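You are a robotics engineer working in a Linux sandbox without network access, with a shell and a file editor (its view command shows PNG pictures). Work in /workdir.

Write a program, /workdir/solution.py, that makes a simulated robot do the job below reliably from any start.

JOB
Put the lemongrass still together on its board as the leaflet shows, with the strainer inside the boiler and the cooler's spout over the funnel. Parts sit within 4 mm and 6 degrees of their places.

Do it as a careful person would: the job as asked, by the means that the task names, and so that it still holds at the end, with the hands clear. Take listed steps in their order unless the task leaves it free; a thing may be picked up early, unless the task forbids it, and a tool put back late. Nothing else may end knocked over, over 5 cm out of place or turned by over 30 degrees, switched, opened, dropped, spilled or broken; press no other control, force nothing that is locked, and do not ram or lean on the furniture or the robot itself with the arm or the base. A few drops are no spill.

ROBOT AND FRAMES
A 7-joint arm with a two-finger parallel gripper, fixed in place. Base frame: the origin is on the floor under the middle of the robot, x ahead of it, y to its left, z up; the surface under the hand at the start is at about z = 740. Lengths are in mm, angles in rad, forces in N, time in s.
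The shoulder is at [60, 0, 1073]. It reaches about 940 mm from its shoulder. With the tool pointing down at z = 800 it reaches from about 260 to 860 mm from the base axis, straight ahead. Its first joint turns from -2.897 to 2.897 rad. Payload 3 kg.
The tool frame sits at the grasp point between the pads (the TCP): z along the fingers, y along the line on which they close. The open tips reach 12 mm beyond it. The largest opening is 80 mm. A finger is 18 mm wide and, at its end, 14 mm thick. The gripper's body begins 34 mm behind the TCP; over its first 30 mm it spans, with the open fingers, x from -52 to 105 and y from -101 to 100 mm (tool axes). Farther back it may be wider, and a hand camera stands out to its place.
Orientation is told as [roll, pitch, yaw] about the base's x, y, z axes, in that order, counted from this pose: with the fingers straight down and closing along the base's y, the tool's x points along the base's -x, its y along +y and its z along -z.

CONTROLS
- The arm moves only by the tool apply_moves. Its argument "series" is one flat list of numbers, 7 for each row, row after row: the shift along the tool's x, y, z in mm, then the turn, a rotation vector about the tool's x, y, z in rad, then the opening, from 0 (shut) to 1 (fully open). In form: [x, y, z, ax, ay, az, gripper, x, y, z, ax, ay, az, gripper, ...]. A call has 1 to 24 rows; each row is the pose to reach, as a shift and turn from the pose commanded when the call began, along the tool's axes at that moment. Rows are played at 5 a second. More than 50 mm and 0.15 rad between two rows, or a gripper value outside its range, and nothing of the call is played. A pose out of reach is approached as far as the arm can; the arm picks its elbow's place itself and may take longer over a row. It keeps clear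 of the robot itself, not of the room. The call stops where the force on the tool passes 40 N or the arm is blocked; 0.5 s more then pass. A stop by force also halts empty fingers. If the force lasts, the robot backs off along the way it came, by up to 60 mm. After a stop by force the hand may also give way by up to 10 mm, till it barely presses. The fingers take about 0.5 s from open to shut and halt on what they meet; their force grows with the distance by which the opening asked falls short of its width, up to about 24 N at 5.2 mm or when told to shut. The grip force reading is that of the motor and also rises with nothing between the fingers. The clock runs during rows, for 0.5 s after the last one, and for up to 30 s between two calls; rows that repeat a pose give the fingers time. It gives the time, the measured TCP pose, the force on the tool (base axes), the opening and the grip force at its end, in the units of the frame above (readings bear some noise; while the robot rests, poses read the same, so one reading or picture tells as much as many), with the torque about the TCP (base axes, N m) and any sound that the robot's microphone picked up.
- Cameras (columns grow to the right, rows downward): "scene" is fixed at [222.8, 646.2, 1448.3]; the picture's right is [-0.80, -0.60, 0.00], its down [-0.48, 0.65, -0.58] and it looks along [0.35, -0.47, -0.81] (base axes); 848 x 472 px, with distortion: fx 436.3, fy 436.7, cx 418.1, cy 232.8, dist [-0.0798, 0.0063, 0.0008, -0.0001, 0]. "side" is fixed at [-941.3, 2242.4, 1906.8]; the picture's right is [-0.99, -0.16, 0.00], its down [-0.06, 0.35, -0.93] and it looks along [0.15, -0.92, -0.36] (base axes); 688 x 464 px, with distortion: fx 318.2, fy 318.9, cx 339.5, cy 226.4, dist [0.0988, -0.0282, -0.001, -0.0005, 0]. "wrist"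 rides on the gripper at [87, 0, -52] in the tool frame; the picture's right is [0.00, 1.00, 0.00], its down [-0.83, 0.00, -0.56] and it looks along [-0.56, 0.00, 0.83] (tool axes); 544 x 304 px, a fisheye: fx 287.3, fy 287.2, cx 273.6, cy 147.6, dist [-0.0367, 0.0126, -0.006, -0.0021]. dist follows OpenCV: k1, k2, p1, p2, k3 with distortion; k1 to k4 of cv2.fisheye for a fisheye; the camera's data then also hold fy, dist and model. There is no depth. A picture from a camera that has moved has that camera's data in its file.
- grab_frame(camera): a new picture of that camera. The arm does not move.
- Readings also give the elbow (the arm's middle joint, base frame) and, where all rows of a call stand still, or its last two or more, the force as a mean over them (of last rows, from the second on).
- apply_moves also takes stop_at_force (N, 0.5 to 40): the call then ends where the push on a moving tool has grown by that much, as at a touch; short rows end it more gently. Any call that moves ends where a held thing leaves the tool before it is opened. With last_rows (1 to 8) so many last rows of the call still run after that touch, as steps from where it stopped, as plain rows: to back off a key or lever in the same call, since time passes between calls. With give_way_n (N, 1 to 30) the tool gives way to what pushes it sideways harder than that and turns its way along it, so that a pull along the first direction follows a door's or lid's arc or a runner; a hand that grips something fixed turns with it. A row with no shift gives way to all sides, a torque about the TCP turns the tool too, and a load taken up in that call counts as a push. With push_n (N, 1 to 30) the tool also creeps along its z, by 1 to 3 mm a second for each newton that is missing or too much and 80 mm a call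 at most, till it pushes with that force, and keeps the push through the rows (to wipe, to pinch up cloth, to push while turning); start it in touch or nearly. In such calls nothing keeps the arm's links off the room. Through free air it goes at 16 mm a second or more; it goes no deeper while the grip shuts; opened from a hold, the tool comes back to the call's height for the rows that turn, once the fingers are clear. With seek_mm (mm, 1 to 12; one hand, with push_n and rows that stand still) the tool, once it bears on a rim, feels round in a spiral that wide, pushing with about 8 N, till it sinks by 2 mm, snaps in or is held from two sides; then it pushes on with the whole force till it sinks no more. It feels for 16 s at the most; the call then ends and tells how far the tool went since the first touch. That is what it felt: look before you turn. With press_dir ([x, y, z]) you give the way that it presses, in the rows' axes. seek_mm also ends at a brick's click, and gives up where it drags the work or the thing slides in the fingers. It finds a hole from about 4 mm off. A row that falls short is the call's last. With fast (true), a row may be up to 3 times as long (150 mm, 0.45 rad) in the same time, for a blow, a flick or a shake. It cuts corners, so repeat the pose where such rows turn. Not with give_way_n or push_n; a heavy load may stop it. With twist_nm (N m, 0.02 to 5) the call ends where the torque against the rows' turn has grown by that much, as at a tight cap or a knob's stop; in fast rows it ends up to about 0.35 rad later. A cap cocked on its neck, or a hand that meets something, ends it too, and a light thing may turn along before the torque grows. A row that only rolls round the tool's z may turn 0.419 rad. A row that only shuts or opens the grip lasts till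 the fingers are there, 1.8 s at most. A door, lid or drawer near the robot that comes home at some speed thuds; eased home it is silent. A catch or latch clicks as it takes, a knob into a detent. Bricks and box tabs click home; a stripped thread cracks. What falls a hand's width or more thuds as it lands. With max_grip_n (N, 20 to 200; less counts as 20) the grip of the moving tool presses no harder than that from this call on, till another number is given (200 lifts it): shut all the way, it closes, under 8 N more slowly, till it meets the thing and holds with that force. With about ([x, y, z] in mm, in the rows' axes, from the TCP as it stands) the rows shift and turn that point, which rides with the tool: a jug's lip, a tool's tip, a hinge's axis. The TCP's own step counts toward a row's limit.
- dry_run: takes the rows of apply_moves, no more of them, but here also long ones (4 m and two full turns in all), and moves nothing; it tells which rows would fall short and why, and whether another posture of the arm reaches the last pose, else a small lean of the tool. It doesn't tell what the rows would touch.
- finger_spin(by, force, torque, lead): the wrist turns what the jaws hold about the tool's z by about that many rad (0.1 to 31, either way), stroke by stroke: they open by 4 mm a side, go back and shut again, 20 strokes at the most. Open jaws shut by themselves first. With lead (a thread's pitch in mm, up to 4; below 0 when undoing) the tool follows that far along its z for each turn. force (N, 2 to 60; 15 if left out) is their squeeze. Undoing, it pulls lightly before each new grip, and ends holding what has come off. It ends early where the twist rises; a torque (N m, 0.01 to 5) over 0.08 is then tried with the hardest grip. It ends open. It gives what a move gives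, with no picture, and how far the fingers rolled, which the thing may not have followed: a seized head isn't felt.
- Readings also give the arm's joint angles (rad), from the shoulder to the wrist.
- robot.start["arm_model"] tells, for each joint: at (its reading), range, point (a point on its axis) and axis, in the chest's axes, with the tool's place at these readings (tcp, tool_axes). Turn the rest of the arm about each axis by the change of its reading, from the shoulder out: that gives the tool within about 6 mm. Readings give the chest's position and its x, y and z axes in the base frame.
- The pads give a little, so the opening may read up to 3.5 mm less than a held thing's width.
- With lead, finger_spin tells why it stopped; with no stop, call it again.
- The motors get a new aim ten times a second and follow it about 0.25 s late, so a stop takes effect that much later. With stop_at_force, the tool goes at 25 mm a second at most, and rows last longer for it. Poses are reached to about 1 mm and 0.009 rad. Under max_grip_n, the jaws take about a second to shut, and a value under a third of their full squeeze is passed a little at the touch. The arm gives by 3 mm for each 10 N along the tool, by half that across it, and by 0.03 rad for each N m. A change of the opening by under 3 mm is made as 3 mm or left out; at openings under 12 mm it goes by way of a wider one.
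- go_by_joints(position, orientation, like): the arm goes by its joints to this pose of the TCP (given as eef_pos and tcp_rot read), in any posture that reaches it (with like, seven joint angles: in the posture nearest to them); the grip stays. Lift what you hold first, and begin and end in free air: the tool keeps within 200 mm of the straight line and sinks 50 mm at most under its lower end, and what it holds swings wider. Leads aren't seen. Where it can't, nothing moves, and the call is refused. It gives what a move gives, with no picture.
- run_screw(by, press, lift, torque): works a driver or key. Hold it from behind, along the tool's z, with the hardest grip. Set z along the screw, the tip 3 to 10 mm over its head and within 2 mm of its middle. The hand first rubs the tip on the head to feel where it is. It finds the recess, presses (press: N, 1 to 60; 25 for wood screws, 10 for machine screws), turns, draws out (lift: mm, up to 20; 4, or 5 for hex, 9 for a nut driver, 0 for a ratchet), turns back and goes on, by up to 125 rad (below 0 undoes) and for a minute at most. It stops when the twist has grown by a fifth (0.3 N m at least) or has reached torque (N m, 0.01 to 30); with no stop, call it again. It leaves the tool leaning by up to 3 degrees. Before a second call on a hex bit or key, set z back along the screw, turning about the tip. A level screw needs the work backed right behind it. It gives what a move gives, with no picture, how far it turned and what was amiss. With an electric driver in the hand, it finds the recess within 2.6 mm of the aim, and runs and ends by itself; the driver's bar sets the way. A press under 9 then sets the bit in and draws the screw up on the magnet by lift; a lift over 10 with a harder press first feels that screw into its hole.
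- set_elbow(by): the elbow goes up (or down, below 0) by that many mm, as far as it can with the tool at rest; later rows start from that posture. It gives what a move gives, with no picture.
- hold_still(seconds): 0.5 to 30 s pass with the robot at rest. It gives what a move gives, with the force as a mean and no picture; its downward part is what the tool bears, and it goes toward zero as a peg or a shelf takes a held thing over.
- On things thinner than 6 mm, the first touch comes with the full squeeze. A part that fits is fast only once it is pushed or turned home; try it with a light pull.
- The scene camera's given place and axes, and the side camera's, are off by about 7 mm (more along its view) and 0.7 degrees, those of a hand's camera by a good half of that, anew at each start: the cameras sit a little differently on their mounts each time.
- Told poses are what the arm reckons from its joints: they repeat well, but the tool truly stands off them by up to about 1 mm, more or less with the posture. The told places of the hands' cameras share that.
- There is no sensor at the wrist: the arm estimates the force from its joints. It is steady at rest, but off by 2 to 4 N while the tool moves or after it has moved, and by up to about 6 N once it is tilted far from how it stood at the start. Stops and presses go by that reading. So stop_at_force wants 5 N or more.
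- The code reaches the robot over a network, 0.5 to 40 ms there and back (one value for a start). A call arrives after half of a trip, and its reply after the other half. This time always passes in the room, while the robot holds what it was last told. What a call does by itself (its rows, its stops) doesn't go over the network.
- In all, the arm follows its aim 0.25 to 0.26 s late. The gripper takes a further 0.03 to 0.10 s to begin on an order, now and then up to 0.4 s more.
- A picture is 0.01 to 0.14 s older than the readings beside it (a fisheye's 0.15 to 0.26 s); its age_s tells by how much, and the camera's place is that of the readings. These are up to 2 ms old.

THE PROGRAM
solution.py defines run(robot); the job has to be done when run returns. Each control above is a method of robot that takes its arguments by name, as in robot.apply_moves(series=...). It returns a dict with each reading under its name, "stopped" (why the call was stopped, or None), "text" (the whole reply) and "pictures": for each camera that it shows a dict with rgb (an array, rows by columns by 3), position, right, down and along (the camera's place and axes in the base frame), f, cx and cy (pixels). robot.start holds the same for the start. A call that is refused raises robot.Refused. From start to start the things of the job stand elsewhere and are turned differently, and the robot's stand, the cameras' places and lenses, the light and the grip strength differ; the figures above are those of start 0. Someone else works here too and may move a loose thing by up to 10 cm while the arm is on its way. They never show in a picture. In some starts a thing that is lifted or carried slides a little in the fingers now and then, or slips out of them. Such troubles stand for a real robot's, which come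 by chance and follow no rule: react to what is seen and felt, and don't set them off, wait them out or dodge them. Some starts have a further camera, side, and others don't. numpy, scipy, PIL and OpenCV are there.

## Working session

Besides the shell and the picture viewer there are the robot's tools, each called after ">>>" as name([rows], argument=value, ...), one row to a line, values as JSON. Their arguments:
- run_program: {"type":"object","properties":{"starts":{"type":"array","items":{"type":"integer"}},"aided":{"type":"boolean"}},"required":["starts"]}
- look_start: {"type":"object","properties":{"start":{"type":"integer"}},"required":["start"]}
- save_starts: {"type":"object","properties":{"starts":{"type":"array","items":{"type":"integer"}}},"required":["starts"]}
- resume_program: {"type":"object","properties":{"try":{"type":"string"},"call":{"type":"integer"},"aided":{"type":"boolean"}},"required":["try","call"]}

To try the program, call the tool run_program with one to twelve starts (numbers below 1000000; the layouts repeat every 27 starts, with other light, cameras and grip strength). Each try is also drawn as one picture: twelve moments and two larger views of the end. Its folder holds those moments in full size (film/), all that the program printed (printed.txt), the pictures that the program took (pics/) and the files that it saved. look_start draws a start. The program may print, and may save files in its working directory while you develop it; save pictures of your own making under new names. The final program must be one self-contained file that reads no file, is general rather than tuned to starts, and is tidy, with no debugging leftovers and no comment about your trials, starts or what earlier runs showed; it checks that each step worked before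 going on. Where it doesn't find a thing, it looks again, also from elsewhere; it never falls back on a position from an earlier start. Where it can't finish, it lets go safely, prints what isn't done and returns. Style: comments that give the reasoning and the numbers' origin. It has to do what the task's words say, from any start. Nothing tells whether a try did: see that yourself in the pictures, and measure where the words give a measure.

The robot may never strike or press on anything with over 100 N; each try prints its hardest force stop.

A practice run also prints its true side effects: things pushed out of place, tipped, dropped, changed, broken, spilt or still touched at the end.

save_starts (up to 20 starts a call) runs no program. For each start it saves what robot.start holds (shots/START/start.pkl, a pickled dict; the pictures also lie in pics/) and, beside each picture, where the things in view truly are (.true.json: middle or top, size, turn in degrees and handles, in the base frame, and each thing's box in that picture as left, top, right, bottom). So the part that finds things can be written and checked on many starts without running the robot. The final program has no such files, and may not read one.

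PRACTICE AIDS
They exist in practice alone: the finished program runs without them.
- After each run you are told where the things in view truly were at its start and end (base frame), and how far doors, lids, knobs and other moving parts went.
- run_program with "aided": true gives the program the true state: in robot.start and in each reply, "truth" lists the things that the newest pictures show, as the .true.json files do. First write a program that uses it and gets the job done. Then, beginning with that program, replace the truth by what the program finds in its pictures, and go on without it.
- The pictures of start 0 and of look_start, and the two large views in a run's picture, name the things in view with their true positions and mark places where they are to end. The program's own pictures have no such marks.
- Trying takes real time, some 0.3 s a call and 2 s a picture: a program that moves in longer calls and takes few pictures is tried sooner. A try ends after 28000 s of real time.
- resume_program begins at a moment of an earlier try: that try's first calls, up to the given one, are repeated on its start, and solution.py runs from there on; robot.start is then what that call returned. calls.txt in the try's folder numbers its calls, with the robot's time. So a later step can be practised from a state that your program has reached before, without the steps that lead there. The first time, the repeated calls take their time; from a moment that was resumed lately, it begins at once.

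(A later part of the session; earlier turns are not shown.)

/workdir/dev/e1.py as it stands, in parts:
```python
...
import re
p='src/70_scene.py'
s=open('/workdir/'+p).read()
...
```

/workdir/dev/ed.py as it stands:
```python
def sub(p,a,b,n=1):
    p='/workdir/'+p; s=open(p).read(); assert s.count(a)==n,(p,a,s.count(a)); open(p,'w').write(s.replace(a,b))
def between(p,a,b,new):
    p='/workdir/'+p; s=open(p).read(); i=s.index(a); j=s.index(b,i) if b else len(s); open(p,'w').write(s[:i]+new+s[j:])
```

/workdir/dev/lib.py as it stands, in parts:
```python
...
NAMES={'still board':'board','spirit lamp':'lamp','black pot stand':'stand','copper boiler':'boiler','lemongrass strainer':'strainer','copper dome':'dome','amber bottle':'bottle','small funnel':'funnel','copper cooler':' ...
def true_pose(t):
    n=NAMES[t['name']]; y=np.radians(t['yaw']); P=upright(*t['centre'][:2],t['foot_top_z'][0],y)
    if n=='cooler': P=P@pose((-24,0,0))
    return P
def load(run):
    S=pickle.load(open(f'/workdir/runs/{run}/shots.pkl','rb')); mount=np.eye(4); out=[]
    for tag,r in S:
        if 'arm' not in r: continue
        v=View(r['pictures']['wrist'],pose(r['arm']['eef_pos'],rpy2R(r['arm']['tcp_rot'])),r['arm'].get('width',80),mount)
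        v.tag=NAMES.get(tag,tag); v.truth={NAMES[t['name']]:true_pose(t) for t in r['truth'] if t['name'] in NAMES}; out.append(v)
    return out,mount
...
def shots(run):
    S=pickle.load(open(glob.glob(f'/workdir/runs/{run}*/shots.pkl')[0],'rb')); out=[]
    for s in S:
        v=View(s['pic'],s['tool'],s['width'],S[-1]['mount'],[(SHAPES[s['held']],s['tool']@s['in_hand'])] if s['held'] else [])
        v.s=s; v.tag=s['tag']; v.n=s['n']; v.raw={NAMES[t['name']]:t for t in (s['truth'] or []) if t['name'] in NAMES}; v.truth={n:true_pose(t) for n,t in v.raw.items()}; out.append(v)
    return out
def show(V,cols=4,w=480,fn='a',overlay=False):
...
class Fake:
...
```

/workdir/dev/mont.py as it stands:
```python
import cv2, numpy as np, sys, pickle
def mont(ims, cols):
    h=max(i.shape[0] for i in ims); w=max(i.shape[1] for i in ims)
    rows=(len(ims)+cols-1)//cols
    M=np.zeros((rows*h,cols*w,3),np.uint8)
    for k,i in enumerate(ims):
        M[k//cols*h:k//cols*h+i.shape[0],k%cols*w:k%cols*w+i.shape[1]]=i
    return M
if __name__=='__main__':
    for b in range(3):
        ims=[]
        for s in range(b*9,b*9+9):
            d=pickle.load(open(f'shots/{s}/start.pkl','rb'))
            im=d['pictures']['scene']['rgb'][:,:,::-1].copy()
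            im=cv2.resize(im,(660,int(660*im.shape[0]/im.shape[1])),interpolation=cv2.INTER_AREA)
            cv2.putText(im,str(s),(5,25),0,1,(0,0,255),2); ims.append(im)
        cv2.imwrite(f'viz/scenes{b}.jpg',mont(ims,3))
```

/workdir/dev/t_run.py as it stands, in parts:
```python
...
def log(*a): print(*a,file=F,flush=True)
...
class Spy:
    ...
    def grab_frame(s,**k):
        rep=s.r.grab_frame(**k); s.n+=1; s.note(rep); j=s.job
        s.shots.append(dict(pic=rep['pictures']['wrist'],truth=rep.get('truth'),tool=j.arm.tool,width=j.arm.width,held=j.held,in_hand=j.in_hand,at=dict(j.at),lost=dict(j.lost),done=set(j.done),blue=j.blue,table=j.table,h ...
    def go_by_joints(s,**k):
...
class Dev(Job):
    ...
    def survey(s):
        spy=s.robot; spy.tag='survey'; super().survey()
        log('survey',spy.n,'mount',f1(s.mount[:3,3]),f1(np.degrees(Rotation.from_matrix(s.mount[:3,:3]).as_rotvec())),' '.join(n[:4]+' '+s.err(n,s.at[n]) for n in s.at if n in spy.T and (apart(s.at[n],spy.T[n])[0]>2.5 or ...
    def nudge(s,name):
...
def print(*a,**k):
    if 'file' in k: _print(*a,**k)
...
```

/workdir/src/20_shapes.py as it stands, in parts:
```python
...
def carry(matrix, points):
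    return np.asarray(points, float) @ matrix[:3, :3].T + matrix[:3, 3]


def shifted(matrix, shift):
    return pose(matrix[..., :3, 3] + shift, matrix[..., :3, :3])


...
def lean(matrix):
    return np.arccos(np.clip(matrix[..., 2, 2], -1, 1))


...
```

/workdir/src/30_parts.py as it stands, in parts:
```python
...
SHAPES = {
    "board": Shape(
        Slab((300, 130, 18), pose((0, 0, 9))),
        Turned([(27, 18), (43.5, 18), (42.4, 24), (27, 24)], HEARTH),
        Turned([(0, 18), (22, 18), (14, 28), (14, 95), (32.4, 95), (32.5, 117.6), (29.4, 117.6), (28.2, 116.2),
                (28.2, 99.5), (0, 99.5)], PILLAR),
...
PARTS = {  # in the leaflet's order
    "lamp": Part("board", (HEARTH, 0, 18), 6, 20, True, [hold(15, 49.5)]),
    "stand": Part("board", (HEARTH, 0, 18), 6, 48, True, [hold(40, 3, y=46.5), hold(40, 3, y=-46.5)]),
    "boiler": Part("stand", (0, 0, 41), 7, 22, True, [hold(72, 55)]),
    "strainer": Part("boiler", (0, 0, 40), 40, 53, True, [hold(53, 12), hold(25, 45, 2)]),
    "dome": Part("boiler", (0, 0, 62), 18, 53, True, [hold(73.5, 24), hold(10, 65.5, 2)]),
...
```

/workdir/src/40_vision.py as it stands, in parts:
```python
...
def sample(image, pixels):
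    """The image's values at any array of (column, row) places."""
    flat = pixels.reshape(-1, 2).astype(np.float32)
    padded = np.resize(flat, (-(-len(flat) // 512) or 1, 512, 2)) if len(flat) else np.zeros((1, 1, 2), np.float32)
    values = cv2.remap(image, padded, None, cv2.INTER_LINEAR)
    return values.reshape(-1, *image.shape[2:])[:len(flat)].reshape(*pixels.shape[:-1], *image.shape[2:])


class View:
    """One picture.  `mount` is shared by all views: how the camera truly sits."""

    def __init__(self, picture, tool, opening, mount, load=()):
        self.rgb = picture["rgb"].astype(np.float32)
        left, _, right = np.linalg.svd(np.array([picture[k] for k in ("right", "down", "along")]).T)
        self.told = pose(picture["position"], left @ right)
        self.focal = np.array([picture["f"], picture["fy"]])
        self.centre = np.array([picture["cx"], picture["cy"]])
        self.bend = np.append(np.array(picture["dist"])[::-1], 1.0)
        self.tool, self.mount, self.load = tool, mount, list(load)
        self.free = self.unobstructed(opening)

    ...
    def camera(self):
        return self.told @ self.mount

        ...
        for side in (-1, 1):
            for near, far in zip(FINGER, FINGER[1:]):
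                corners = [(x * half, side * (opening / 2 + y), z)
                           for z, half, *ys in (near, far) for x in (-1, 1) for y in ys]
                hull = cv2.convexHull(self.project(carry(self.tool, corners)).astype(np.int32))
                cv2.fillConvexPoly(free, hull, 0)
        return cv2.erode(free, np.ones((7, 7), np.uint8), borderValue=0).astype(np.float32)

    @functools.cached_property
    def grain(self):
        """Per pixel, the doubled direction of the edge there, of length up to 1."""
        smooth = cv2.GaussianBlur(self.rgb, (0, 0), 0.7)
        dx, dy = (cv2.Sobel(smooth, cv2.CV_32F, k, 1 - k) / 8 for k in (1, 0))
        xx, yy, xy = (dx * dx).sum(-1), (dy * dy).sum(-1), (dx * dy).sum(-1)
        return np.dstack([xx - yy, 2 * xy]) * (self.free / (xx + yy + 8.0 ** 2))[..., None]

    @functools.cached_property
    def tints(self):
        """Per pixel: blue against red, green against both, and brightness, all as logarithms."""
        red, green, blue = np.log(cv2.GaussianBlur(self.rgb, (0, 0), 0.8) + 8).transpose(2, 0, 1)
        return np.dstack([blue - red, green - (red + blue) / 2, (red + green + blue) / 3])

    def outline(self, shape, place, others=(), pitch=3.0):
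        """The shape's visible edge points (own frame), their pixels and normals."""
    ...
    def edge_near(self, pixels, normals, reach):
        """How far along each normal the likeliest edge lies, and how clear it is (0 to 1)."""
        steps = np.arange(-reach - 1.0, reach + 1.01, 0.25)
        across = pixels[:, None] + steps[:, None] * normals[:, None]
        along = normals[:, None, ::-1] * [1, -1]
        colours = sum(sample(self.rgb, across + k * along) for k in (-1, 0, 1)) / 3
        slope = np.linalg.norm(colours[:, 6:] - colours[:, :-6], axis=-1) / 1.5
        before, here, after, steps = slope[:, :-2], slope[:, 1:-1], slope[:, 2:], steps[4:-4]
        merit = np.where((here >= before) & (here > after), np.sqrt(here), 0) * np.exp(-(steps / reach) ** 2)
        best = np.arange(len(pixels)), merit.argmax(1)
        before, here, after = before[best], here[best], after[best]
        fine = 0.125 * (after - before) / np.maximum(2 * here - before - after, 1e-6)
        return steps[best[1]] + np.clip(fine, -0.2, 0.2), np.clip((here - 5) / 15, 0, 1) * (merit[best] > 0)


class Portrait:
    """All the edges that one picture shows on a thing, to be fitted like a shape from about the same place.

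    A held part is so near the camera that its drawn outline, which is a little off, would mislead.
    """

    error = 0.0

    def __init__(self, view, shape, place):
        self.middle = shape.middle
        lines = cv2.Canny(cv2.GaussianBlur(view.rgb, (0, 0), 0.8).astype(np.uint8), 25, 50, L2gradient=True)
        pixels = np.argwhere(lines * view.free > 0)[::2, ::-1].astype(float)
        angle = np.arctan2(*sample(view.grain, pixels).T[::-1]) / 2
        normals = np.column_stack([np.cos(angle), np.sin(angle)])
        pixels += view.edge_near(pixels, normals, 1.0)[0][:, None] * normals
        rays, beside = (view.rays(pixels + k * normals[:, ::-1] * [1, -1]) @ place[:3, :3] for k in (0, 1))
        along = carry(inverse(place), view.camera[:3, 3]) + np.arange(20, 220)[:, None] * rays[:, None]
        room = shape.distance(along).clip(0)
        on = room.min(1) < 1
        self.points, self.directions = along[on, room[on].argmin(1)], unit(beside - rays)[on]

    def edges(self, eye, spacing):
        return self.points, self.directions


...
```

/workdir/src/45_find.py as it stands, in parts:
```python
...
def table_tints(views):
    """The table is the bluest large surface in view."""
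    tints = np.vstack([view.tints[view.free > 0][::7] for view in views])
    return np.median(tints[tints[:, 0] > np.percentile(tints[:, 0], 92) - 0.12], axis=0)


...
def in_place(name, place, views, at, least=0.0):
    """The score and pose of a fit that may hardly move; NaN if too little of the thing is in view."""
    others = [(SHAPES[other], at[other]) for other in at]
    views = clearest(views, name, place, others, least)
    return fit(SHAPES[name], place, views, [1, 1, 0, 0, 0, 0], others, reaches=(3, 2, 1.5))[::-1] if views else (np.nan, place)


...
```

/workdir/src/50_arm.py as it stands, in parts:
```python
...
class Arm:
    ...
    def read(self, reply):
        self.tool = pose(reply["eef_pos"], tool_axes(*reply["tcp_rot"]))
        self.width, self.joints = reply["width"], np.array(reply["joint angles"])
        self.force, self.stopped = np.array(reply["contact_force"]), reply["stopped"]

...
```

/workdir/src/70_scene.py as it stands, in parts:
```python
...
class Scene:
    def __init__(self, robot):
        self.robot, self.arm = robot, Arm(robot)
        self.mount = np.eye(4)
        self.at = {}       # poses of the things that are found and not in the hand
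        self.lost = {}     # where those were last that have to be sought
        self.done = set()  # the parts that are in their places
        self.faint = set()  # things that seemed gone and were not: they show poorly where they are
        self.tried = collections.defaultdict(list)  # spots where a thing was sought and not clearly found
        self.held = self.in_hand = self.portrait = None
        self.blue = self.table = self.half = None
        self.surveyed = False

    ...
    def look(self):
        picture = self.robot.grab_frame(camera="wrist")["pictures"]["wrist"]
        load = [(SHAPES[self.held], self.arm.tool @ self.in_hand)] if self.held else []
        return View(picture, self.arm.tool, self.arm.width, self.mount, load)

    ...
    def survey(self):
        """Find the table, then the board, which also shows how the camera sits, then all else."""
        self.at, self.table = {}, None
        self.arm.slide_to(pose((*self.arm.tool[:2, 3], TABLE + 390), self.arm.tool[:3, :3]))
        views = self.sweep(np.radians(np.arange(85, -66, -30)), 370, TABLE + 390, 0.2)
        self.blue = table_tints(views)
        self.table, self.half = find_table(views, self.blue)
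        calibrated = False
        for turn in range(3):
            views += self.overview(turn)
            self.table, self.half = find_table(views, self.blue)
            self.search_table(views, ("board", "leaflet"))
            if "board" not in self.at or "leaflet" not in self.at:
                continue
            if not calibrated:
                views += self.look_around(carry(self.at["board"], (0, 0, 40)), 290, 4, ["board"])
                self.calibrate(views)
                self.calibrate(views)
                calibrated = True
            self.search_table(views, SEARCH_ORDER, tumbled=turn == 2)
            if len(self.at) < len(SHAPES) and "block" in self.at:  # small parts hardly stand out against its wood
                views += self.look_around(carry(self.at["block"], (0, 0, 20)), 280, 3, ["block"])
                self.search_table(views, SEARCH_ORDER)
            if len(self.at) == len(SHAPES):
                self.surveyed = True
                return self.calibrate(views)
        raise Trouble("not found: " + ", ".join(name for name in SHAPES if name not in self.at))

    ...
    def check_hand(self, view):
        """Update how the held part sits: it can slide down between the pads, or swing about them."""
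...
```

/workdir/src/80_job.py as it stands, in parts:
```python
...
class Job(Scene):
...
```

View /workdir/viz/a.jpg

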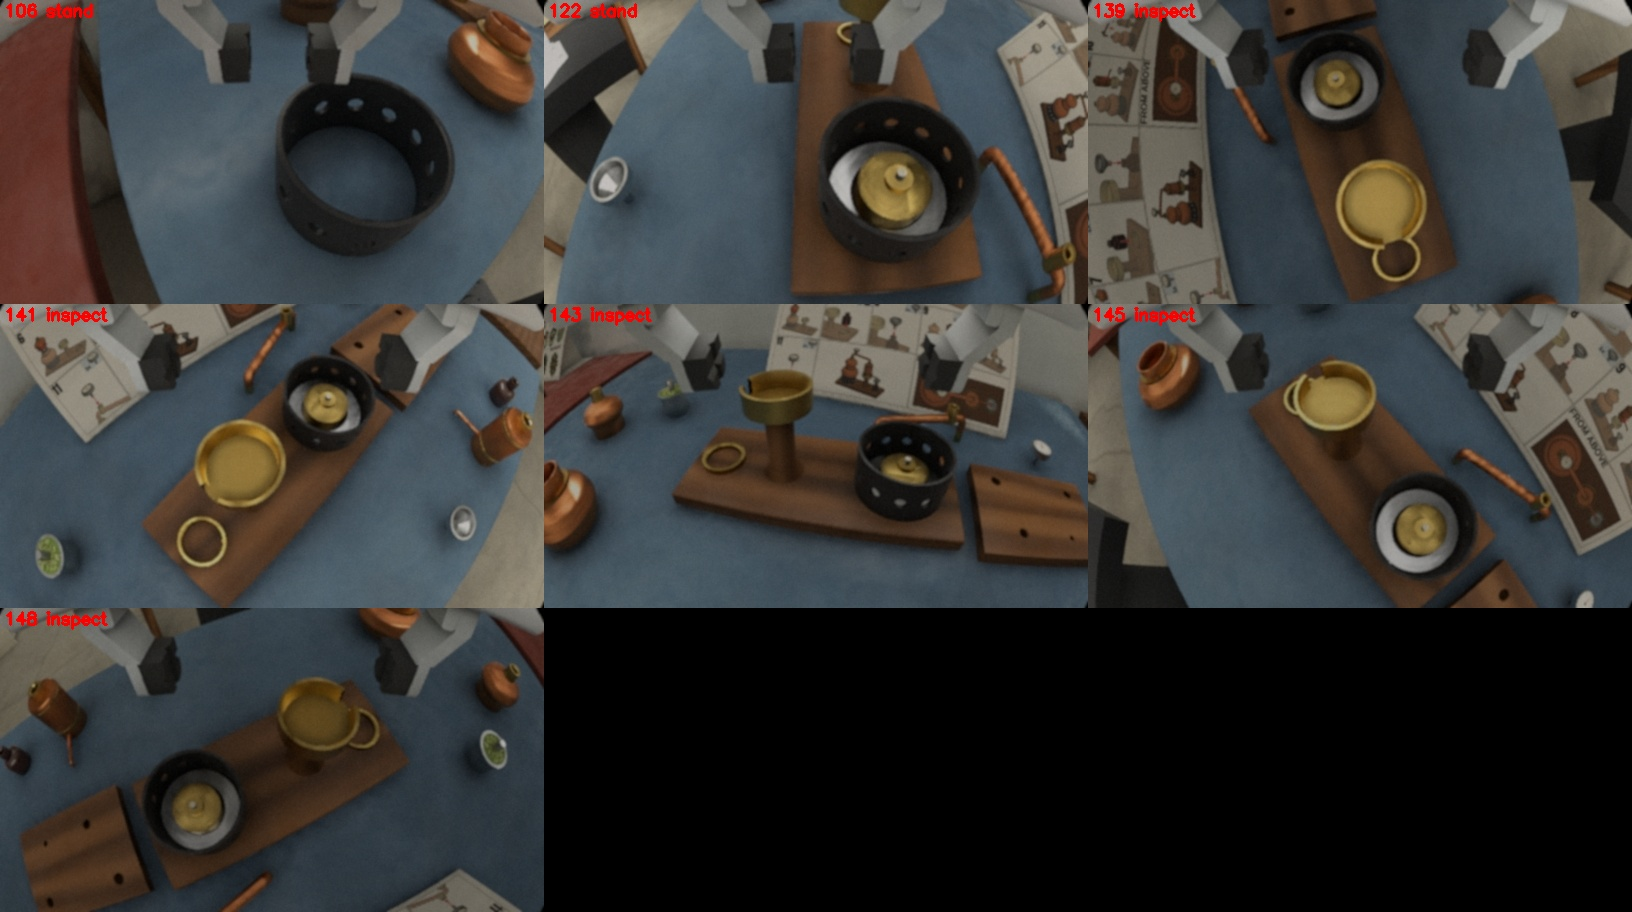

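```bash
cd /workdir/dev; cat > t_gain.py <<'EOF'
from lib import *
import lib
runs=sorted(glob.glob('/workdir/runs/02[2568]_start*'))
data=[]
for r in runs:
    try: S=pickle.load(open(r+'/shots.pkl','rb'))
    except Exception: continue
    keep=[s for s in S if s['truth'] and not s['held'] and (s['tag'] in PARTS or s['tag']=='inspect')]
    keep=[s for s in keep if s['tag'] in PARTS][:36:2]+[s for s in keep if s['tag']=='inspect'][-2:]
    data.append((os.path.basename(r),S[-1]['mount'],S[-1]['blue'],[dict(pic=s['pic'],tool=s['tool'],width=s['width'],truth=s['truth'],tag=s['tag']) for s in keep]))
pickle.dump(data,open('gain.pkl','wb'))
print(len(data))
EOF
python3 t_gain.py; cat > t_gain2.py <<'EOF'
from lib import *
D=pickle.load(open('gain.pkl','rb')); rng=np.random.default_rng(0); allr=[]
if len(sys.argv)>1: exec(open(sys.argv[1]).read())
for name,mount,blue,S in D:
    good=collections.defaultdict(list); bad=[]; noise=[]; br=[]
    for s in S:
        v=View(s['pic'],s['tool'],s['width'],mount)
        g=s['pic']['rgb'].astype(np.float32); noise.append(np.median(abs(g-cv2.blur(g,(3,3)))[v.free>0].mean(-1))); br.append(g[v.free>0].mean())
        T={NAMES[t['name']]:true_pose(t) for t in s['truth'] if t['name'] in NAMES and t['tilt']<3}
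        T.pop('leaflet',None)
        for n,p in T.items():
            oth={o:q for o,q in T.items() if o!=n}
            if np.linalg.norm(p[:3,3]-v.camera[:3,3])>330: continue
            sc=in_place(n,p,[v],oth,0.6)[0]
            if np.isfinite(sc):
                good[n].append(sc); a=rng.uniform(0,6.3); d=rng.uniform(15,60)
                b=in_place(n,shifted(p,(d*np.cos(a),d*np.sin(a),0)),[v],oth,0.6)[0]
                if np.isfinite(b): bad.append(b)
    G=np.concatenate(list(good.values())); allr.append((np.mean(G),np.percentile(G,10),np.mean(bad),np.percentile(bad,90)))
    print(name[:3],name[9:],'tab %3.0f br %3.0f±%2.0f noise %.1f'%(np.exp(blue[2])-8,np.mean(br),np.std(br),np.mean(noise)),'good %.2f p10 %.2f'%(G.mean(),np.percentile(G,10)),'stand %.2f board %.2f bottle %.2f'%tuple(np.mean(good[k]) if good[k] else np.nan for k in('stand','board','bottle')),'bad %.2f p90 %.2f'%(np.mean(bad),np.percentile(bad,90)),flush=True)
print(np.mean(allr,0).round(3),np.std(allr,0).round(3))
EOF
time python3 t_gain2.py
```

```text
30
022 0 tab 140 br 148±13 noise 1.3 good 0.64 p10 0.37 stand 0.52 board nan bottle 0.71 bad 0.09 p90 0.17
022 11 tab 116 br 126±12 noise 0.6 good 0.70 p10 0.54 stand 0.65 board 0.61 bottle 0.72 bad 0.08 p90 0.14
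022 12 tab 129 br 102±10 noise 0.7 good 0.52 p10 0.31 stand 0.47 board 0.52 bottle 0.52 bad 0.05 p90 0.11
022 13 tab 149 br 127±19 noise 0.5 good 0.62 p10 0.40 stand 0.63 board 0.61 bottle 0.76 bad 0.08 p90 0.20
022 14 tab 129 br 129±16 noise 0.6 good 0.68 p10 0.57 stand 0.59 board 0.60 bottle 0.78 bad 0.08 p90 0.14
022 3 tab 153 br 133±12 noise 1.2 good 0.67 p10 0.50 stand 0.74 board 0.64 bottle 0.66 bad 0.08 p90 0.15
022 7 tab 123 br 116±14 noise 1.1 good 0.64 p10 0.52 stand 0.58 board 0.64 bottle 0.69 bad 0.08 p90 0.11
022 9 tab 111 br 123±13 noise 0.5 good 0.72 p10 0.60 stand 0.66 board 0.60 bottle 0.76 bad 0.11 p90 0.24
025 15 tab 131 br 143±14 noise 1.4 good 0.68 p10 0.54 stand 0.71 board 0.70 bottle 0.63 bad 0.09 p90 0.16
025 18 tab 136 br 117±16 noise 0.5 good 0.63 p10 0.40 stand 0.52 board 0.67 bottle 0.65 bad 0.09 p90 0.18
025 20 tab 115 br  99± 9 noise 0.9 good 0.67 p10 0.54 stand 0.66 board 0.54 bottle 0.67 bad 0.09 p90 0.16
025 21 tab 119 br 116±17 noise 0.9 good 0.67 p10 0.53 stand 0.65 board nan bottle 0.71 bad 0.09 p90 0.14
025 22 tab 162 br 136±15 noise 1.0 good 0.61 p10 0.41 stand 0.58 board 0.59 bottle nan bad 0.09 p90 0.15
025 24 tab 135 br 105±11 noise 0.8 good 0.61 p10 0.38 stand 0.70 board 0.31 bottle 0.69 bad 0.07 p90 0.15
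025 25 tab 142 br 132±12 noise 0.4 good 0.57 p10 0.40 stand 0.58 board 0.44 bottle 0.44 bad 0.07 p90 0.15
025 26 tab 102 br 108±12 noise 1.2 good 0.62 p10 0.47 stand 0.56 board nan bottle 0.60 bad 0.07 p90 0.14
025 9 tab 117 br 132±14 noise 0.5 good 0.68 p10 0.53 stand 0.59 board 0.67 bottle 0.77 bad 0.08 p90 0.15
026 18 tab 137 br 126±14 noise 0.6 good 0.63 p10 0.47 stand 0.48 board 0.54 bottle 0.70 bad 0.09 p90 0.16
026 20 tab 115 br 100± 6 noise 0.9 good 0.65 p10 0.48 stand 0.56 board 0.54 bottle 0.69 bad 0.08 p90 0.16
026 25 tab 142 br 136±14 noise 0.4 good 0.55 p10 0.31 stand 0.58 board 0.49 bottle 0.42 bad 0.08 p90 0.14
026 9 tab 117 br 127±14 noise 0.5 good 0.73 p10 0.61 stand 0.67 board 0.61 bottle 0.80 bad 0.09 p90 0.16
028 40 tab 123 br 112±14 noise 0.5 good 0.57 p10 0.32 stand 0.58 board 0.48 bottle 0.45 bad 0.07 p90 0.13
028 41 tab  79 br  73±10 noise 0.7 good 0.42 p10 0.29 stand 0.32 board 0.46 bottle nan bad 0.03 p90 0.08
028 42 tab 129 br 112±12 noise 0.7 good 0.54 p10 0.36 stand 0.55 board 0.42 bottle 0.40 bad 0.05 p90 0.09
028 43 tab 148 br 135±12 noise 0.8 good 0.74 p10 0.62 stand 0.76 board 0.41 bottle 0.79 bad 0.10 p90 0.18
028 44 tab 170 br 150±14 noise 0.6 good 0.68 p10 0.46 stand 0.52 board nan bottle 0.56 bad 0.07 p90 0.12
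028 45 tab 129 br 116±12 noise 1.2 good 0.44 p10 0.19 stand 0.38 board nan bottle nan bad 0.06 p90 0.13
028 46 tab 172 br 144±16 noise 0.6 good 0.63 p10 0.49 stand 0.60 board nan bottle 0.70 bad 0.09 p90 0.13
028 47 tab 108 br  91±10 noise 0.5 good 0.64 p10 0.46 stand 0.70 board 0.51 bottle 0.61 bad 0.09 p90 0.20
028 48 tab 141 br 134±22 noise 0.5 good 0.63 p10 0.41 stand 0.53 board nan bottle 0.54 bad 0.08 p90 0.16
[0.627 0.449 0.08  0.149] [0.074 0.103 0.015 0.032]
real	0m35.752s
user	0m35.496s
sys	0m0.177s
```

```bash
cd /workdir/dev; cat > t_gain3.py <<'EOF'
from lib import *
D=pickle.load(open('gain.pkl','rb')); 
def grad(g,free):
    sm=cv2.GaussianBlur(g,(0,0),0.7); dx,dy=(cv2.Sobel(sm,cv2.CV_32F,k,1-k)/8 for k in (1,0))
    return np.sqrt((dx*dx+dy*dy).sum(-1))[free>0]
P=[]
for name,mount,blue,S in D:
    rows=[]; sl=[]
    for s in S:
        v=View(s['pic'],s['tool'],s['width'],mount); g=grad(v.rgb,v.free)
        rows.append(np.percentile(g,[50,80,90,97,99]))
        T={NAMES[t['name']]:true_pose(t) for t in s['truth'] if t['name'] in NAMES and t['tilt']<3}; T.pop('leaflet',None)
        G=np.zeros(v.free.shape,np.float32); G[v.free>0]=g; G=cv2.dilate(G,np.ones((3,3)))
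        for n,p in T.items():
            if np.linalg.norm(p[:3,3]-v.camera[:3,3])<330: sl+=list(sample(G,v.outline(SHAPES[n],p,[(SHAPES[o],q) for o,q in T.items()])[1]))
    rows=np.array(rows); P.append((*rows.mean(0),np.median(sl)))
    if name[:3] in('028','025'): print(name[:3],name[9:],rows.mean(0).round(1),rows.std(0).round(1)[2:],'on things %.1f'%np.median(sl))
P=np.log(P); print(np.corrcoef(P.T)[-1].round(2), np.std(P-P[:,-1:],0).round(2), np.std(P[:,-1]))
EOF
python3 t_gain3.py
```

```text
025 15 [ 3.   8.  17.1 40.7 61.8] [ 6.4 11.4 13.1] on things 30.2
025 18 [ 1.4  4.4  9.7 27.  47.5] [ 4.7 11.  14.8] on things 26.4
025 20 [ 2.1  4.9  9.8 25.  44.6] [ 4.6 10.6 14.2] on things 23.7
025 21 [ 2.   5.1 11.5 29.3 48. ] [ 5.8 12.6 15.1] on things 24.9
025 22 [ 2.1  6.3 13.5 32.8 53.2] [ 8.1 14.7 16.5] on things 24.8
025 24 [ 1.7  4.4  9.6 24.8 42.2] [ 6.  11.3 14.3] on things 20.7
025 25 [ 1.5  5.3 12.  28.3 44.9] [ 5.8 10.1 11. ] on things 25.2
025 26 [ 2.2  4.9  9.2 23.1 41. ] [ 5.5 10.  13. ] on things 20.3
025 9 [ 1.8  6.4 14.3 35.9 58.4] [ 6.9 12.4 13.1] on things 28.4
028 40 [ 1.3  4.3  9.7 25.6 43.5] [ 5.   9.8 12.2] on things 21.6
028 41 [ 1.6  4.1  8.6 19.1 28.4] [3.3 6.2 7.2] on things 13.2
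028 42 [ 1.6  4.9 10.7 25.9 41.6] [ 4.9  9.3 10.8] on things 19.1
028 43 [ 1.9  5.6 12.5 32.4 53.4] [ 6.9 13.9 16.1] on things 33.0
028 44 [ 1.6  4.8 11.6 31.4 52. ] [ 4.4  8.7 10.4] on things 29.7
028 45 [ 2.4  5.7 11.4 26.8 42.3] [ 5.4 10.6 12.4] on things 17.4
028 46 [ 1.6  5.  11.5 29.9 48.6] [ 5.   9.3 11. ] on things 28.4
028 47 [ 1.4  3.9  8.2 21.9 39.6] [ 4.6  8.8 11.6] on things 20.7
028 48 [ 1.3  4.3 10.3 25.6 40.9] [ 5.3 10.3 11.5] on things 23.6
[0.19 0.5  0.65 0.8  0.86 1.  ] [0.26 0.18 0.16 0.12 0.11 0.  ] 0.20629529397600058
```

```bash
cd /workdir/dev; cat > t_gain4.py <<'EOF'
from lib import *
D=pickle.load(open('gain.pkl','rb')); 
def grad(g):
    sm=cv2.GaussianBlur(g,(0,0),0.7); dx,dy=(cv2.Sobel(sm,cv2.CV_32F,k,1-k)/8 for k in (1,0))
    return np.sqrt((dx*dx+dy*dy).sum(-1))
P=[]; names=[]
for name,mount,blue,S in D:
    sl=[]
    def on(v,T,lim):
        G=cv2.dilate(grad(v.rgb),np.ones((3,3))); out=[]
        for n,p in T.items():
            if np.linalg.norm(p[:3,3]-v.camera[:3,3])<lim: out+=list(sample(G,v.outline(SHAPES[n],p,[(SHAPES[o],q) for o,q in T.items()])[1]))
        return out
    for s in S:
        v=View(s['pic'],s['tool'],s['width'],mount)
        T={NAMES[t['name']]:true_pose(t) for t in s['truth'] if t['name'] in NAMES and t['tilt']<3}; T.pop('leaflet',None)
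        sl+=on(v,T,330)
    V=[v for v in shots(name) if v.tag=='survey']
    g=np.concatenate([grad(v.rgb)[v.free>0] for v in V[:6]])
    g2=np.concatenate([grad(v.rgb)[v.free>0] for v in V[:11]])
    b=[];a=[]
    for v in V[6:15]:
        T=dict(v.truth); T.pop('leaflet',None); a+=on(v,T,700)
        if 'board' in T: b+=on(v,{'board':T['board']},700)
    P.append((*np.percentile(g,[99,99.8]),np.percentile(g2,99.5),np.median(b),np.median(a),np.median(sl))); names.append(name)
pickle.dump(dict(zip(names,P)),open('gainP.pkl','wb'))
P=np.log(P); print(np.exp(P.mean(0)).round(1),np.corrcoef(P.T)[-1].round(2), np.std(P-P[:,-1:],0).round(2), np.std(P[:,-1]))
for n,p in zip(names,P):
    if p[-1]<3.05: print(n,np.exp(p-P.mean(0)).round(2))
EOF
time python3 t_gain4.py
```

```text
[53.2 78.3 68.7 49.1 37.7 24.5] [0.77 0.76 0.76 0.85 0.84 1.  ] [0.13 0.13 0.13 0.11 0.11 0.  ] 0.2063835222195509
022_start12 [0.92 0.87 0.85 0.73 0.79 0.72]
025_start24 [0.9  0.94 0.96 0.9  1.01 0.84]
025_start26 [1.   1.01 1.01 0.95 0.88 0.83]
028_start41 [0.6  0.58 0.57 0.63 0.54 0.54]
028_start42 [0.78 0.78 0.85 0.92 0.84 0.78]
028_start45 [0.83 0.83 0.86 0.8  0.85 0.71]
028_start47 [0.98 1.   1.01 0.75 0.82 0.85]
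real	0m33.797s
user	0m29.777s
sys	0m3.936s
```

```bash
cd /workdir/dev; cat > e2.py <<'EOF'
from ed import *
p='src/40_vision.py'
sub(p,'''    """One picture.  `mount` is shared by all views: how the camera truly sits."""

    def __init__(self, picture, tool, opening, mount, load=()):''','''    """One picture.  `mount` is shared by all views: how the camera truly sits.  `gain` evens out its contrast."""

    def __init__(self, picture, tool, opening, mount, gain=1.0, load=()):''')
sub(p,'self.tool, self.mount, self.load = tool, mount, list(load)','self.tool, self.mount, self.gain, self.load = tool, mount, gain, list(load)')
sub(p,'''    @functools.cached_property
    def grain(self):
        """Per pixel, the doubled direction of the edge there, of length up to 1."""
        smooth = cv2.GaussianBlur(self.rgb, (0, 0), 0.7)
        dx, dy = (cv2.Sobel(smooth, cv2.CV_32F, k, 1 - k) / 8 for k in (1, 0))
''','''    def slopes(self):
        """By how much each colour changes from pixel to pixel, along rows and along columns."""
        smooth = cv2.GaussianBlur(self.rgb * self.gain, (0, 0), 0.7)
        return np.array([cv2.Sobel(smooth, cv2.CV_32F, k, 1 - k) / 8 for k in (1, 0)])

    @functools.cached_property
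    def grain(self):
        """Per pixel, the doubled direction of the edge there, of length up to 1."""
        dx, dy = self.slopes()
''')
sub(p,'colours[:, :-6], axis=-1) / 1.5','colours[:, :-6], axis=-1) / 1.5 * self.gain')
sub(p,'''        lines = cv2.Canny(cv2.GaussianBlur(view.rgb, (0, 0), 0.8).astype(np.uint8), 25, 50, L2gradient=True)
''','''        smooth = cv2.GaussianBlur(view.rgb, (0, 0), 0.8).astype(np.uint8)
        lines = cv2.Canny(smooth, 25 / view.gain, 50 / view.gain, L2gradient=True)
''')
sub(p,'''class Portrait:''','''def gain_for(views):
    """The factor that makes a dim or soft camera's edges as steep as a good one's: 60 a pixel for the top hundredth."""
    steepness = np.concatenate([np.linalg.norm(view.slopes(), axis=(0, 3))[view.free > 0] for view in views])
    return float(np.clip(60 / np.percentile(steepness, 99), 1, 3))


class Portrait:''')
p='src/70_scene.py'
sub(p,'self.mount = np.eye(4)','self.mount, self.gain = np.eye(4), 1.0')
sub(p,'self.arm.width, self.mount, load)','self.arm.width, self.mount, self.gain, load)')
sub(p,'self.at, self.table = {}, None','self.at, self.table, self.gain = {}, None, 1.0')
sub(p,'''        self.blue = table_tints(views)
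''','''        self.blue, self.gain = table_tints(views), gain_for(views)
        for view in views:
            view.gain = self.gain
''')
sub('dev/lib.py',"""S[-1]['mount'],[(SHAPES""","""S[-1]['mount'],S[-1].get('gain',1.0),[(SHAPES""")
sub('dev/t_run.py',"mount=j.mount.copy(),","mount=j.mount.copy(),gain=j.gain,")
sub('dev/t_run.py',"log('survey',spy.n,","log('survey',spy.n,'gain %.2f'%s.gain,")
EOF
python3 e2.py; sed -n 50,90p lib.py
sed -i 's/v=View(s\[.pic.\],s\[.tool.\],s\[.width.\],mount)/v=View(s["pic"],s["tool"],s["width"],mount,float(np.clip(REF\/GP[name][0],1,3)))/; s/^if len(sys.argv)>1.*/GP=pickle.load(open("gainP.pkl","rb")); REF=float(sys.argv[1])/' t_gain2.py
(python3 t_gain2.py 60 > g60.txt &  python3 t_gain2.py 80 > g80.txt; wait); for f in g60 g80; do grep "^028 4[0125]\|022 12\|022 9\|^\[" $f.txt; done
```

```text
    for name,pics,T in pickle.load(open(fn,'rb')):
        m=np.eye(4); yield name,[View(p,p['tool'],80,m) for p in pics],T,m
class Fake:
    def __init__(s,v): s.start={'eef_pos':v.tool[:3,3],'tcp_rot':tool_angles(v.tool),'width':80,'joint angles':np.zeros(7),'contact_force':np.zeros(3),'stopped':None}
def job_at(v):
    j=Job(Fake(v)); s=v.s; j.at=dict(s['at']); j.done=set(s.get('done',())); j.table,j.half,j.blue,j.mount=s['table'],s['half'],s['blue'],s['mount']
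    if 'done' not in s:
        for n in PARTS:
            if n in j.at and j.seated(n): j.done.add(n)
    return j
def job_of(st):
    class V: pass
    v=V(); v.s=dict(pickle.load(open('/workdir/dev/lay.pkl','rb'))[st],done=set()); v.tool=outward(0.5,500,1100); return job_at(v)
LYING={'funnel':[61,61,180],'thermometer':[52,52,90,180],'pipe':[90],'bottle':[90],'strainer':[83],'cooler':[90],'dome':[80,127],'boiler':[120],'lamp':[90]}
def tumble(j,n,rng):
    a=j.at[n]; seat=j.finished_still()[n]
    for _ in range(100):
        xy=a[:2,3]+unit((seat-a)[:2,3])*rng.uniform(0,1)**2*150+rng.normal(0,25,2); t=np.radians(rng.choice(LYING[n]))
        R=about(2,rng.uniform(0,7))@about(1,t)@about(2,rng.choice([1,-1])*np.pi/2*(not is_round(n)))
        p=resting(n,pose(np.append(xy,0),R)@pose(-SHAPES[n].middle),TABLE)
        sk=np.insert(SHAPES[n].skin,3,0,axis=1)
        if riding_gaps(p[None],sk,j.things(n))[0]>0.5 and j.inland(np.append(xy,0))>15: return p
022 12 tab 129 br 102±10 noise 0.7 good 0.55 p10 0.33 stand 0.54 board 0.53 bottle 0.57 bad 0.06 p90 0.12
022 9 tab 111 br 123±13 noise 0.5 good 0.72 p10 0.60 stand 0.66 board 0.60 bottle 0.76 bad 0.11 p90 0.24
028 40 tab 123 br 112±14 noise 0.5 good 0.59 p10 0.32 stand 0.61 board 0.49 bottle 0.44 bad 0.08 p90 0.14
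028 41 tab  79 br  73±10 noise 0.7 good 0.62 p10 0.48 stand 0.57 board 0.63 bottle nan bad 0.07 p90 0.12
028 42 tab 129 br 112±12 noise 0.7 good 0.60 p10 0.39 stand 0.61 board 0.43 bottle 0.46 bad 0.07 p90 0.11
028 45 tab 129 br 116±12 noise 1.2 good 0.49 p10 0.24 stand 0.43 board nan bottle nan bad 0.09 p90 0.17
[0.647 0.468 0.088 0.16 ] [0.054 0.093 0.012 0.028]
022 12 tab 129 br 102±10 noise 0.7 good 0.59 p10 0.34 stand 0.59 board 0.55 bottle 0.56 bad 0.08 p90 0.16
022 9 tab 111 br 123±13 noise 0.5 good 0.75 p10 0.64 stand 0.68 board 0.62 bottle 0.79 bad 0.13 p90 0.27
028 40 tab 123 br 112±14 noise 0.5 good 0.61 p10 0.34 stand 0.65 board 0.49 bottle 0.44 bad 0.10 p90 0.18
028 41 tab  79 br  73±10 noise 0.7 good 0.67 p10 0.56 stand 0.64 board 0.67 bottle nan bad 0.10 p90 0.14
028 42 tab 129 br 112±12 noise 0.7 good 0.62 p10 0.37 stand 0.66 board 0.44 bottle 0.48 bad 0.09 p90 0.14
028 45 tab 129 br 116±12 noise 1.2 good 0.52 p10 0.28 stand 0.46 board nan bottle nan bad 0.14 p90 0.22
[0.675 0.495 0.11  0.191] [0.053 0.098 0.017 0.029]
```

```bash
cd /workdir; grep -h "^survey" runs/028_*/log.txt | cut -c1-75; for d in runs/028_*; do echo $(basename $d) $(grep "locate" $d/log.txt | awk '{print $5":"substr($3,1,4)}' | sort -n | head -7); done;  sed -n '/^thermometer call 681/,$p' runs/028_start43/log.txt | grep -v "^      " | cut -c1-150 | head -24
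```

```text
survey 40 mount (-3.0 2.4 7.3) (0.4 -0.0 -0.2) leaf err (1.6 5.7 -0.0) yaw 
survey 49 mount (3.1 3.9 -3.9) (0.0 0.5 0.2) leaf err (5.6 -3.2 -0.0) yaw -
survey 37 mount (1.7 0.7 -5.8) (0.0 -0.1 0.0) cool err (-1.3 -0.2 0.5) yaw 
survey 48 mount (2.1 -1.2 8.4) (-0.5 0.3 0.0) cool err (-0.4 -0.5 0.3) yaw 
survey 38 mount (-0.2 2.7 -0.7) (0.2 0.1 0.0) leaf err (3.0 0.0 -0.0) yaw 0
survey 40 mount (0.8 -3.7 -5.8) (-0.4 -0.4 0.0) leaf err (5.3 6.4 -0.0) yaw
survey 38 mount (-2.3 -0.0 -6.4) (0.1 0.3 0.5) leaf err (1.2 2.3 0.0) yaw -
survey 40 mount (0.1 1.3 1.1) (0.2 -0.1 0.4) leaf err (7.3 5.9 -0.0) yaw -1
survey 42 mount (-2.0 0.9 2.7) (-0.5 -0.1 0.5) leaf err (-1.1 6.8 -0.0) yaw
028_start40 0.23:ther 0.37:boar 0.43:boar 0.46:stan 0.49:boil 0.49:stan 0.50:ther
028_start41 0.30:stan 0.34:boar 0.35:stan 0.37:stan 0.43:boar 0.43:boar 0.45:boar
028_start42 0.09:stan 0.30:pipe 0.32:pipe 0.36:boar 0.38:dome 0.40:bott 0.40:stan
028_start43 0.00:bott 0.10:ther 0.42:boar 0.45:ther 0.46:ther 0.49:boar 0.51:ther
028_start44 0.49:boar 0.51:stan 0.58:stan 0.59:bott 0.59:stra 0.62:stan 0.63:stan
028_start45 0.21:stan 0.25:boar 0.37:stan 0.38:stan 0.39:bott 0.45:boar 0.47:stan
028_start46 0.38:ther 0.44:ther 0.46:boar 0.48:pipe 0.49:stan 0.50:stan 0.51:boar
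028_start47 0.31:boar 0.39:stan 0.42:stan 0.43:boar 0.43:ther 0.44:stan 0.49:stan
028_start48 0.34:ther 0.39:ther 0.43:stan 0.44:stan 0.46:bott 0.47:stan 0.49:bott
thermometer call 681 t 1517.0 cost 5.5 lean 10 pitch 80 width 36
   locate 684 thermometer True 0.65 moved (-0.3 -0.2 0.0) mid (314.9 472.9 758.1) true (315.0 474.0 758.0) tilt 90/90
   locate 686 thermometer True 0.70 moved (0.0 -0.2 0.0) mid (315.0 472.7 758.1) true (315.0 474.0 758.0) tilt 90/90
   hand 692  0.95 slid (-0.1 -0.1 -0.4) (-0.1 -0.0 -0.2) mid (314.9 472.8 782.8) true (314.0 473.0 782.0) tilt 90/90 w 34.6
   hand 696  0.14 slid (0.0 0.0 0.0) (0.0 0.0 0.0) err (-1.1 3.4 5.6) tilt 0/3 w 34.6
   locate 696 pipe True 0.63 moved (-1.0 -0.0 -0.0) err (-0.8 -0.1 0.0) yaw 0.2 tilt 0/0
   hand 699  0.13 slid (0.0 0.0 0.0) (0.0 0.0 0.0) err (-1.5 3.4 4.5) tilt 0/3 w 34.6
   lower 15.5
   locate 701 pipe True 0.66 moved (0.1 -0.5 0.0) err (-1.7 -0.6 0.0) yaw 0.6 tilt 0/0
   hand 704  0.13 slid (0.0 0.0 0.0) (0.0 0.0 0.0) err (-1.9 2.9 5.7) tilt 0/3 w 34.6
   lower 15.7
   hand 708  0.13 slid (0.0 0.0 0.0) (0.0 0.0 0.0) err (-1.5 3.4 4.6) tilt 0/3 w 34.6
   lower 15.6
   hand 712  0.13 slid (0.0 0.0 0.0) (0.0 0.0 0.0) err (-1.2 2.9 5.5) tilt 0/3 w 34.6
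   lower 15.5
   hand 716  0.32 slid (2.4 -0.1 -0.3) (0.1 0.2 -0.2) err (-1.6 2.5 7.1) tilt 0/3 w 34.6
   lower 18.1
   hand 720  0.34 slid (0.0 0.0 0.0) (0.0 0.0 0.0) err (-1.3 2.8 7.0) tilt 0/3 w 34.6
   lower 18.0
   hand 725  0.36 slid (0.0 0.0 0.0) (0.0 0.0 0.0) err (-1.5 3.1 7.3) tilt 0/3 w 34.6
   lower 6.3
   hand 729  0.36 slid (0.0 0.0 0.0) (0.0 0.0 0.0) err (-1.4 2.9 7.5) tilt 0/2 w 34.6
   lower 7.5
   hand 733  0.37 slid (0.0 0.0 0.0) (0.0 0.0 0.0) err (-1.2 2.9 7.7) tilt 0/2 w 34.6
```

```bash
cd /workdir/dev; python3 - <<'EOF'
from lib import *
V=shots('028_start43')
W=[v for v in V if 686<=v.n<=725]
print([v.n for v in W])
show([v for v in W if v.n in (690,692,696,699,716,725)],cols=3,w=544,overlay=True)
EOF
```

```text
[686, 690, 692, 696, 699, 701, 704, 708, 712, 716, 720, 725]
```

View /workdir/viz/a.jpg

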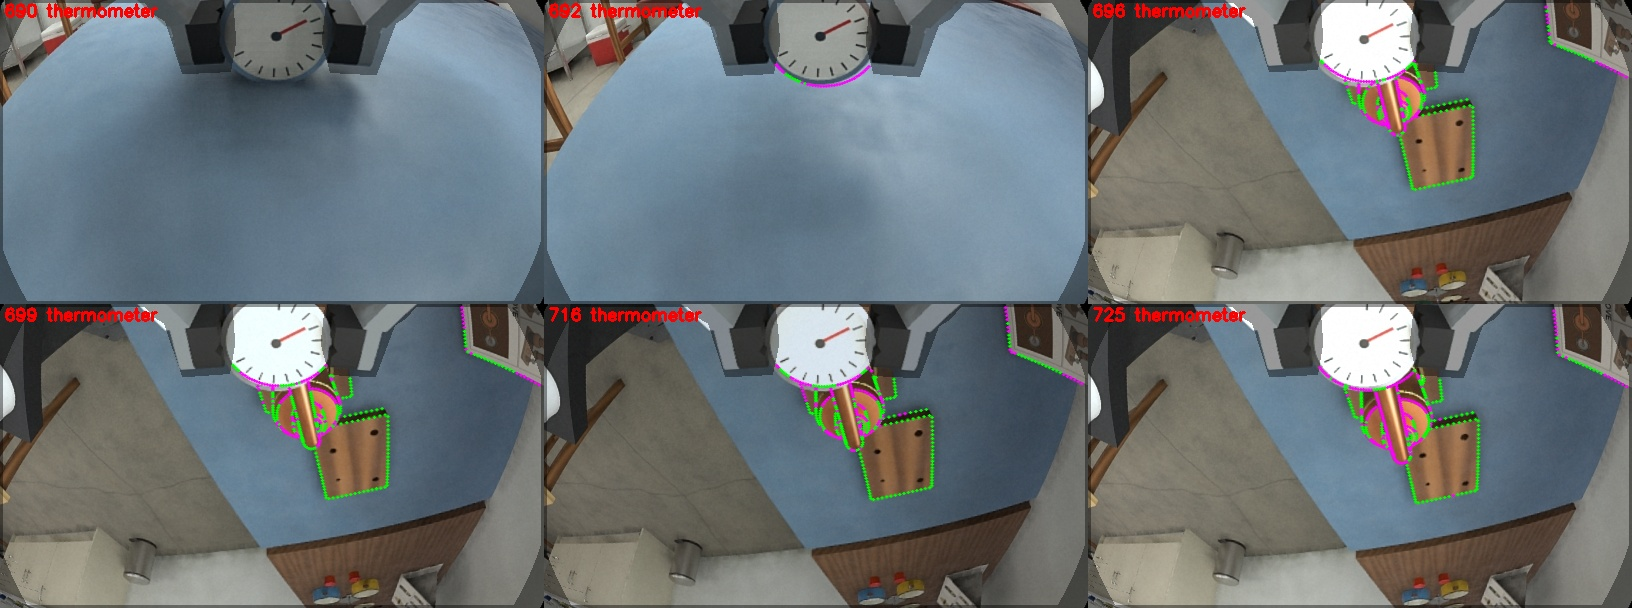

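```bash
cd /workdir/dev; ls t_hand* 2>/dev/null; cat > t_hands.py <<'EOF'
"""Collect carry sequences from runs."""
from lib import *
out=[]
for r in sorted(glob.glob('/workdir/runs/0[2-9]*_start*')):
    if os.path.basename(r)[:3]<'022': continue
    try: S=pickle.load(open(r+'/shots.pkl','rb'))
    except Exception: continue
    i=1
    while i<len(S):
        if S[i]['held'] and not S[i-1]['held']:
            j=i
            while j<len(S) and S[j]['held']: j+=1
            seq=S[i-1:min(j,i+4)]
            n=S[i]['held']
            def tr(s): return next((t for t in s['truth'] or [] if NAMES.get(t['name'])==n),None)
            es=[carry(s['tool']@S[i]['in_hand'],SHAPES[n].middle)-tr(s)['centre'] for s in seq[1:] if tr(s)]
            tilted=np.pi-lean(seq[-1]['tool'])>0.6
            if tilted or len(seq)>3 or (es and np.linalg.norm(es[-1]-es[0])>2.5) or np.random.rand()<0.15:
                out.append((os.path.basename(r),S[-1]['mount'],n,[dict(pic=s['pic'],tool=s['tool'],width=s['width'],in_hand=s['in_hand'],t=tr(s),n=s['n']) for s in seq]))
            i=j
        i+=1
pickle.dump(out,open('hands.pkl','wb')); print(len(out))
EOF
python3 t_hands.py; cat > t_hands2.py <<'EOF'
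from lib import *
H=pickle.load(open('hands.pkl','rb')); GP=pickle.load(open('gainP.pkl','rb')); res={}
for name,mount,n,seq in H:
    gain=float(np.clip(60/GP[name][0],1,3)) if name in GP else 1.0
    V=[View(s['pic'],s['tool'],s['width'],mount,gain) for s in seq]
    j=Job(Fake(V[0])); j.held=n; j.in_hand=seq[1]['in_hand']; j.portrait=Portrait(V[0],SHAPES[n],V[0].tool@j.in_hand)
    for s,v in zip(seq[1:],V[1:]):
        j.check_hand(v)
        if s['t'] and n!='cooler': e=carry(v.tool@j.in_hand,SHAPES[n].middle)-s['t']['centre']
        elif s['t']: e=(v.tool@j.in_hand)[:3,3]-true_pose(s['t'])[:3,3]
        else: e=np.full(3,np.nan)
        res[name,n,s['n']]=(j.score,e,np.degrees(np.pi-lean(v.tool)))
pickle.dump(res,open(sys.argv[1],'wb'))
E=np.array([np.linalg.norm(e) for s,e,t in res.values()]); print(len(E),np.nanmean(E).round(2),(E>3).sum(),(E>5).sum())
if len(sys.argv)>2:
    old=pickle.load(open(sys.argv[2],'rb'))
    for k in res:
        if k in old and np.linalg.norm(res[k][1]-old[k][1])>1: print(k,'%.2f'%old[k][0],old[k][1].round(1),'-> %.2f'%res[k][0],res[k][1].round(1),'%.0f'%res[k][2])
else:
    for k,(s,e,t) in res.items():
        if np.linalg.norm(e)>3.5 or s<0.3: print(k,'%.2f'%s,e.round(1),'%.0f'%t)
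EOF
time python3 t_hands2.py h0.pkl | head -50
```

```text
t_hand.py
98
220 1.34 11 3
('022_start12', 'thermometer', 53) 0.72 [ 2.5  2.6 -0. ] 0
('022_start12', 'pipe', 382) 0.16 [-1.1  1.6 -0.1] 0
('022_start13', 'pipe', 306) 0.12 [-0.8  0.8 -0.3] 0
('022_start3', 'bottle', 168) 0.28 [ 1.4  0.6 -0.2] 20
('022_start3', 'bottle', 170) 0.28 [ 1.2 -0.2 -0.3] 20
('022_start3', 'pipe', 261) 0.12 [ 1.1 -0.3  0.7] 15
('022_start3', 'pipe', 264) 0.14 [ 0.2 -0.2  1.8] 15
('022_start3', 'pipe', 266) 0.13 [ 0.8 -0.7  1.5] 15
('023_start17', 'pipe', 351) 0.27 [1.4 1.4 0.1] 0
('023_start17', 'pipe', 355) 0.10 [-0.2 -1.   0.4] 0
('025_start18', 'pipe', 250) 0.20 [ 0.9 -1.1  0.6] 0
('025_start18', 'pipe', 252) 0.23 [ 1.1 -1.4  0.5] 0
('025_start24', 'dome', 134) 0.08 [0.4 0.4 2. ] 20
('025_start24', 'funnel', 184) 0.24 [ 0.3  0.8 -0.8] 10
('025_start24', 'pipe', 252) 0.12 [ 0.4  0.1 -0.8] 20
('025_start25', 'pipe', 782) 0.09 [ 1.   1.7 -1. ] 25
('025_start25', 'pipe', 787) 0.20 [ 0.8  1.3 -0.7] 25
('025_start25', 'pipe', 790) 0.13 [ 1.2  0.8 -1.6] 25
('025_start25', 'pipe', 792) 0.13 [ 1.1  0.6 -1.3] 25
('025_start26', 'pipe', 257) 0.18 [0.1 0.4 0.3] 0
('026_start20', 'cooler', 221) 0.29 [-0.7  0.1 -0.6] 0
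('026_start20', 'cooler', 223) 0.28 [-0.4  0.2 -0.7] 0
('026_start25', 'pipe', 244) 0.19 [-0.1  0.6 -0.8] 18
('026_start25', 'pipe', 249) 0.30 [-0.3  0.2 -1. ] 18
('027_start28', 'stand', 374) 0.29 [-0.4  0.7  0.3] 0
('027_start30', 'strainer', 370) 0.28 [0.8 0.6 0.5] 60
('027_start30', 'bottle', 525) 0.24 [ 0.7  0.5 -0.1] 20
('028_start40', 'bottle', 156) 0.66 [-3.3  1.3  0.6] 20
('028_start40', 'thermometer', 270) 0.67 [-2.8  3.2  0.2] 20
('028_start40', 'thermometer', 274) 0.52 [-2.   3.6 -0. ] 20
('028_start40', 'thermometer', 277) 0.52 [-1.9  3.6 -0.4] 20
('028_start40', 'thermometer', 279) 0.53 [-2.5  3.4 -0. ] 20
('028_start42', 'cooler', 208) 0.25 [ 0.3 -0.7 -0.2] 0
('028_start43', 'thermometer', 298) 0.16 [ 1.1 -0.9  1.3] 60
('028_start43', 'thermometer', 696) 0.14 [-1.2  3.4  3.6] 80
('028_start43', 'thermometer', 699) 0.13 [-1.5  3.4  3.5] 80
('028_start43', 'thermometer', 701) 0.12 [-1.6  3.7  3.6] 80
('028_start46', 'pipe', 257) 0.55 [ 0.5 -3.5 -0. ] 0
('028_start46', 'pipe', 261) 0.10 [-1.2  1.4  0.6] 0
('028_start47', 'pipe', 259) 0.23 [-1.  -0.1  0.1] 10
real	0m18.414s
user	0m18.717s
sys	0m1.956s
```

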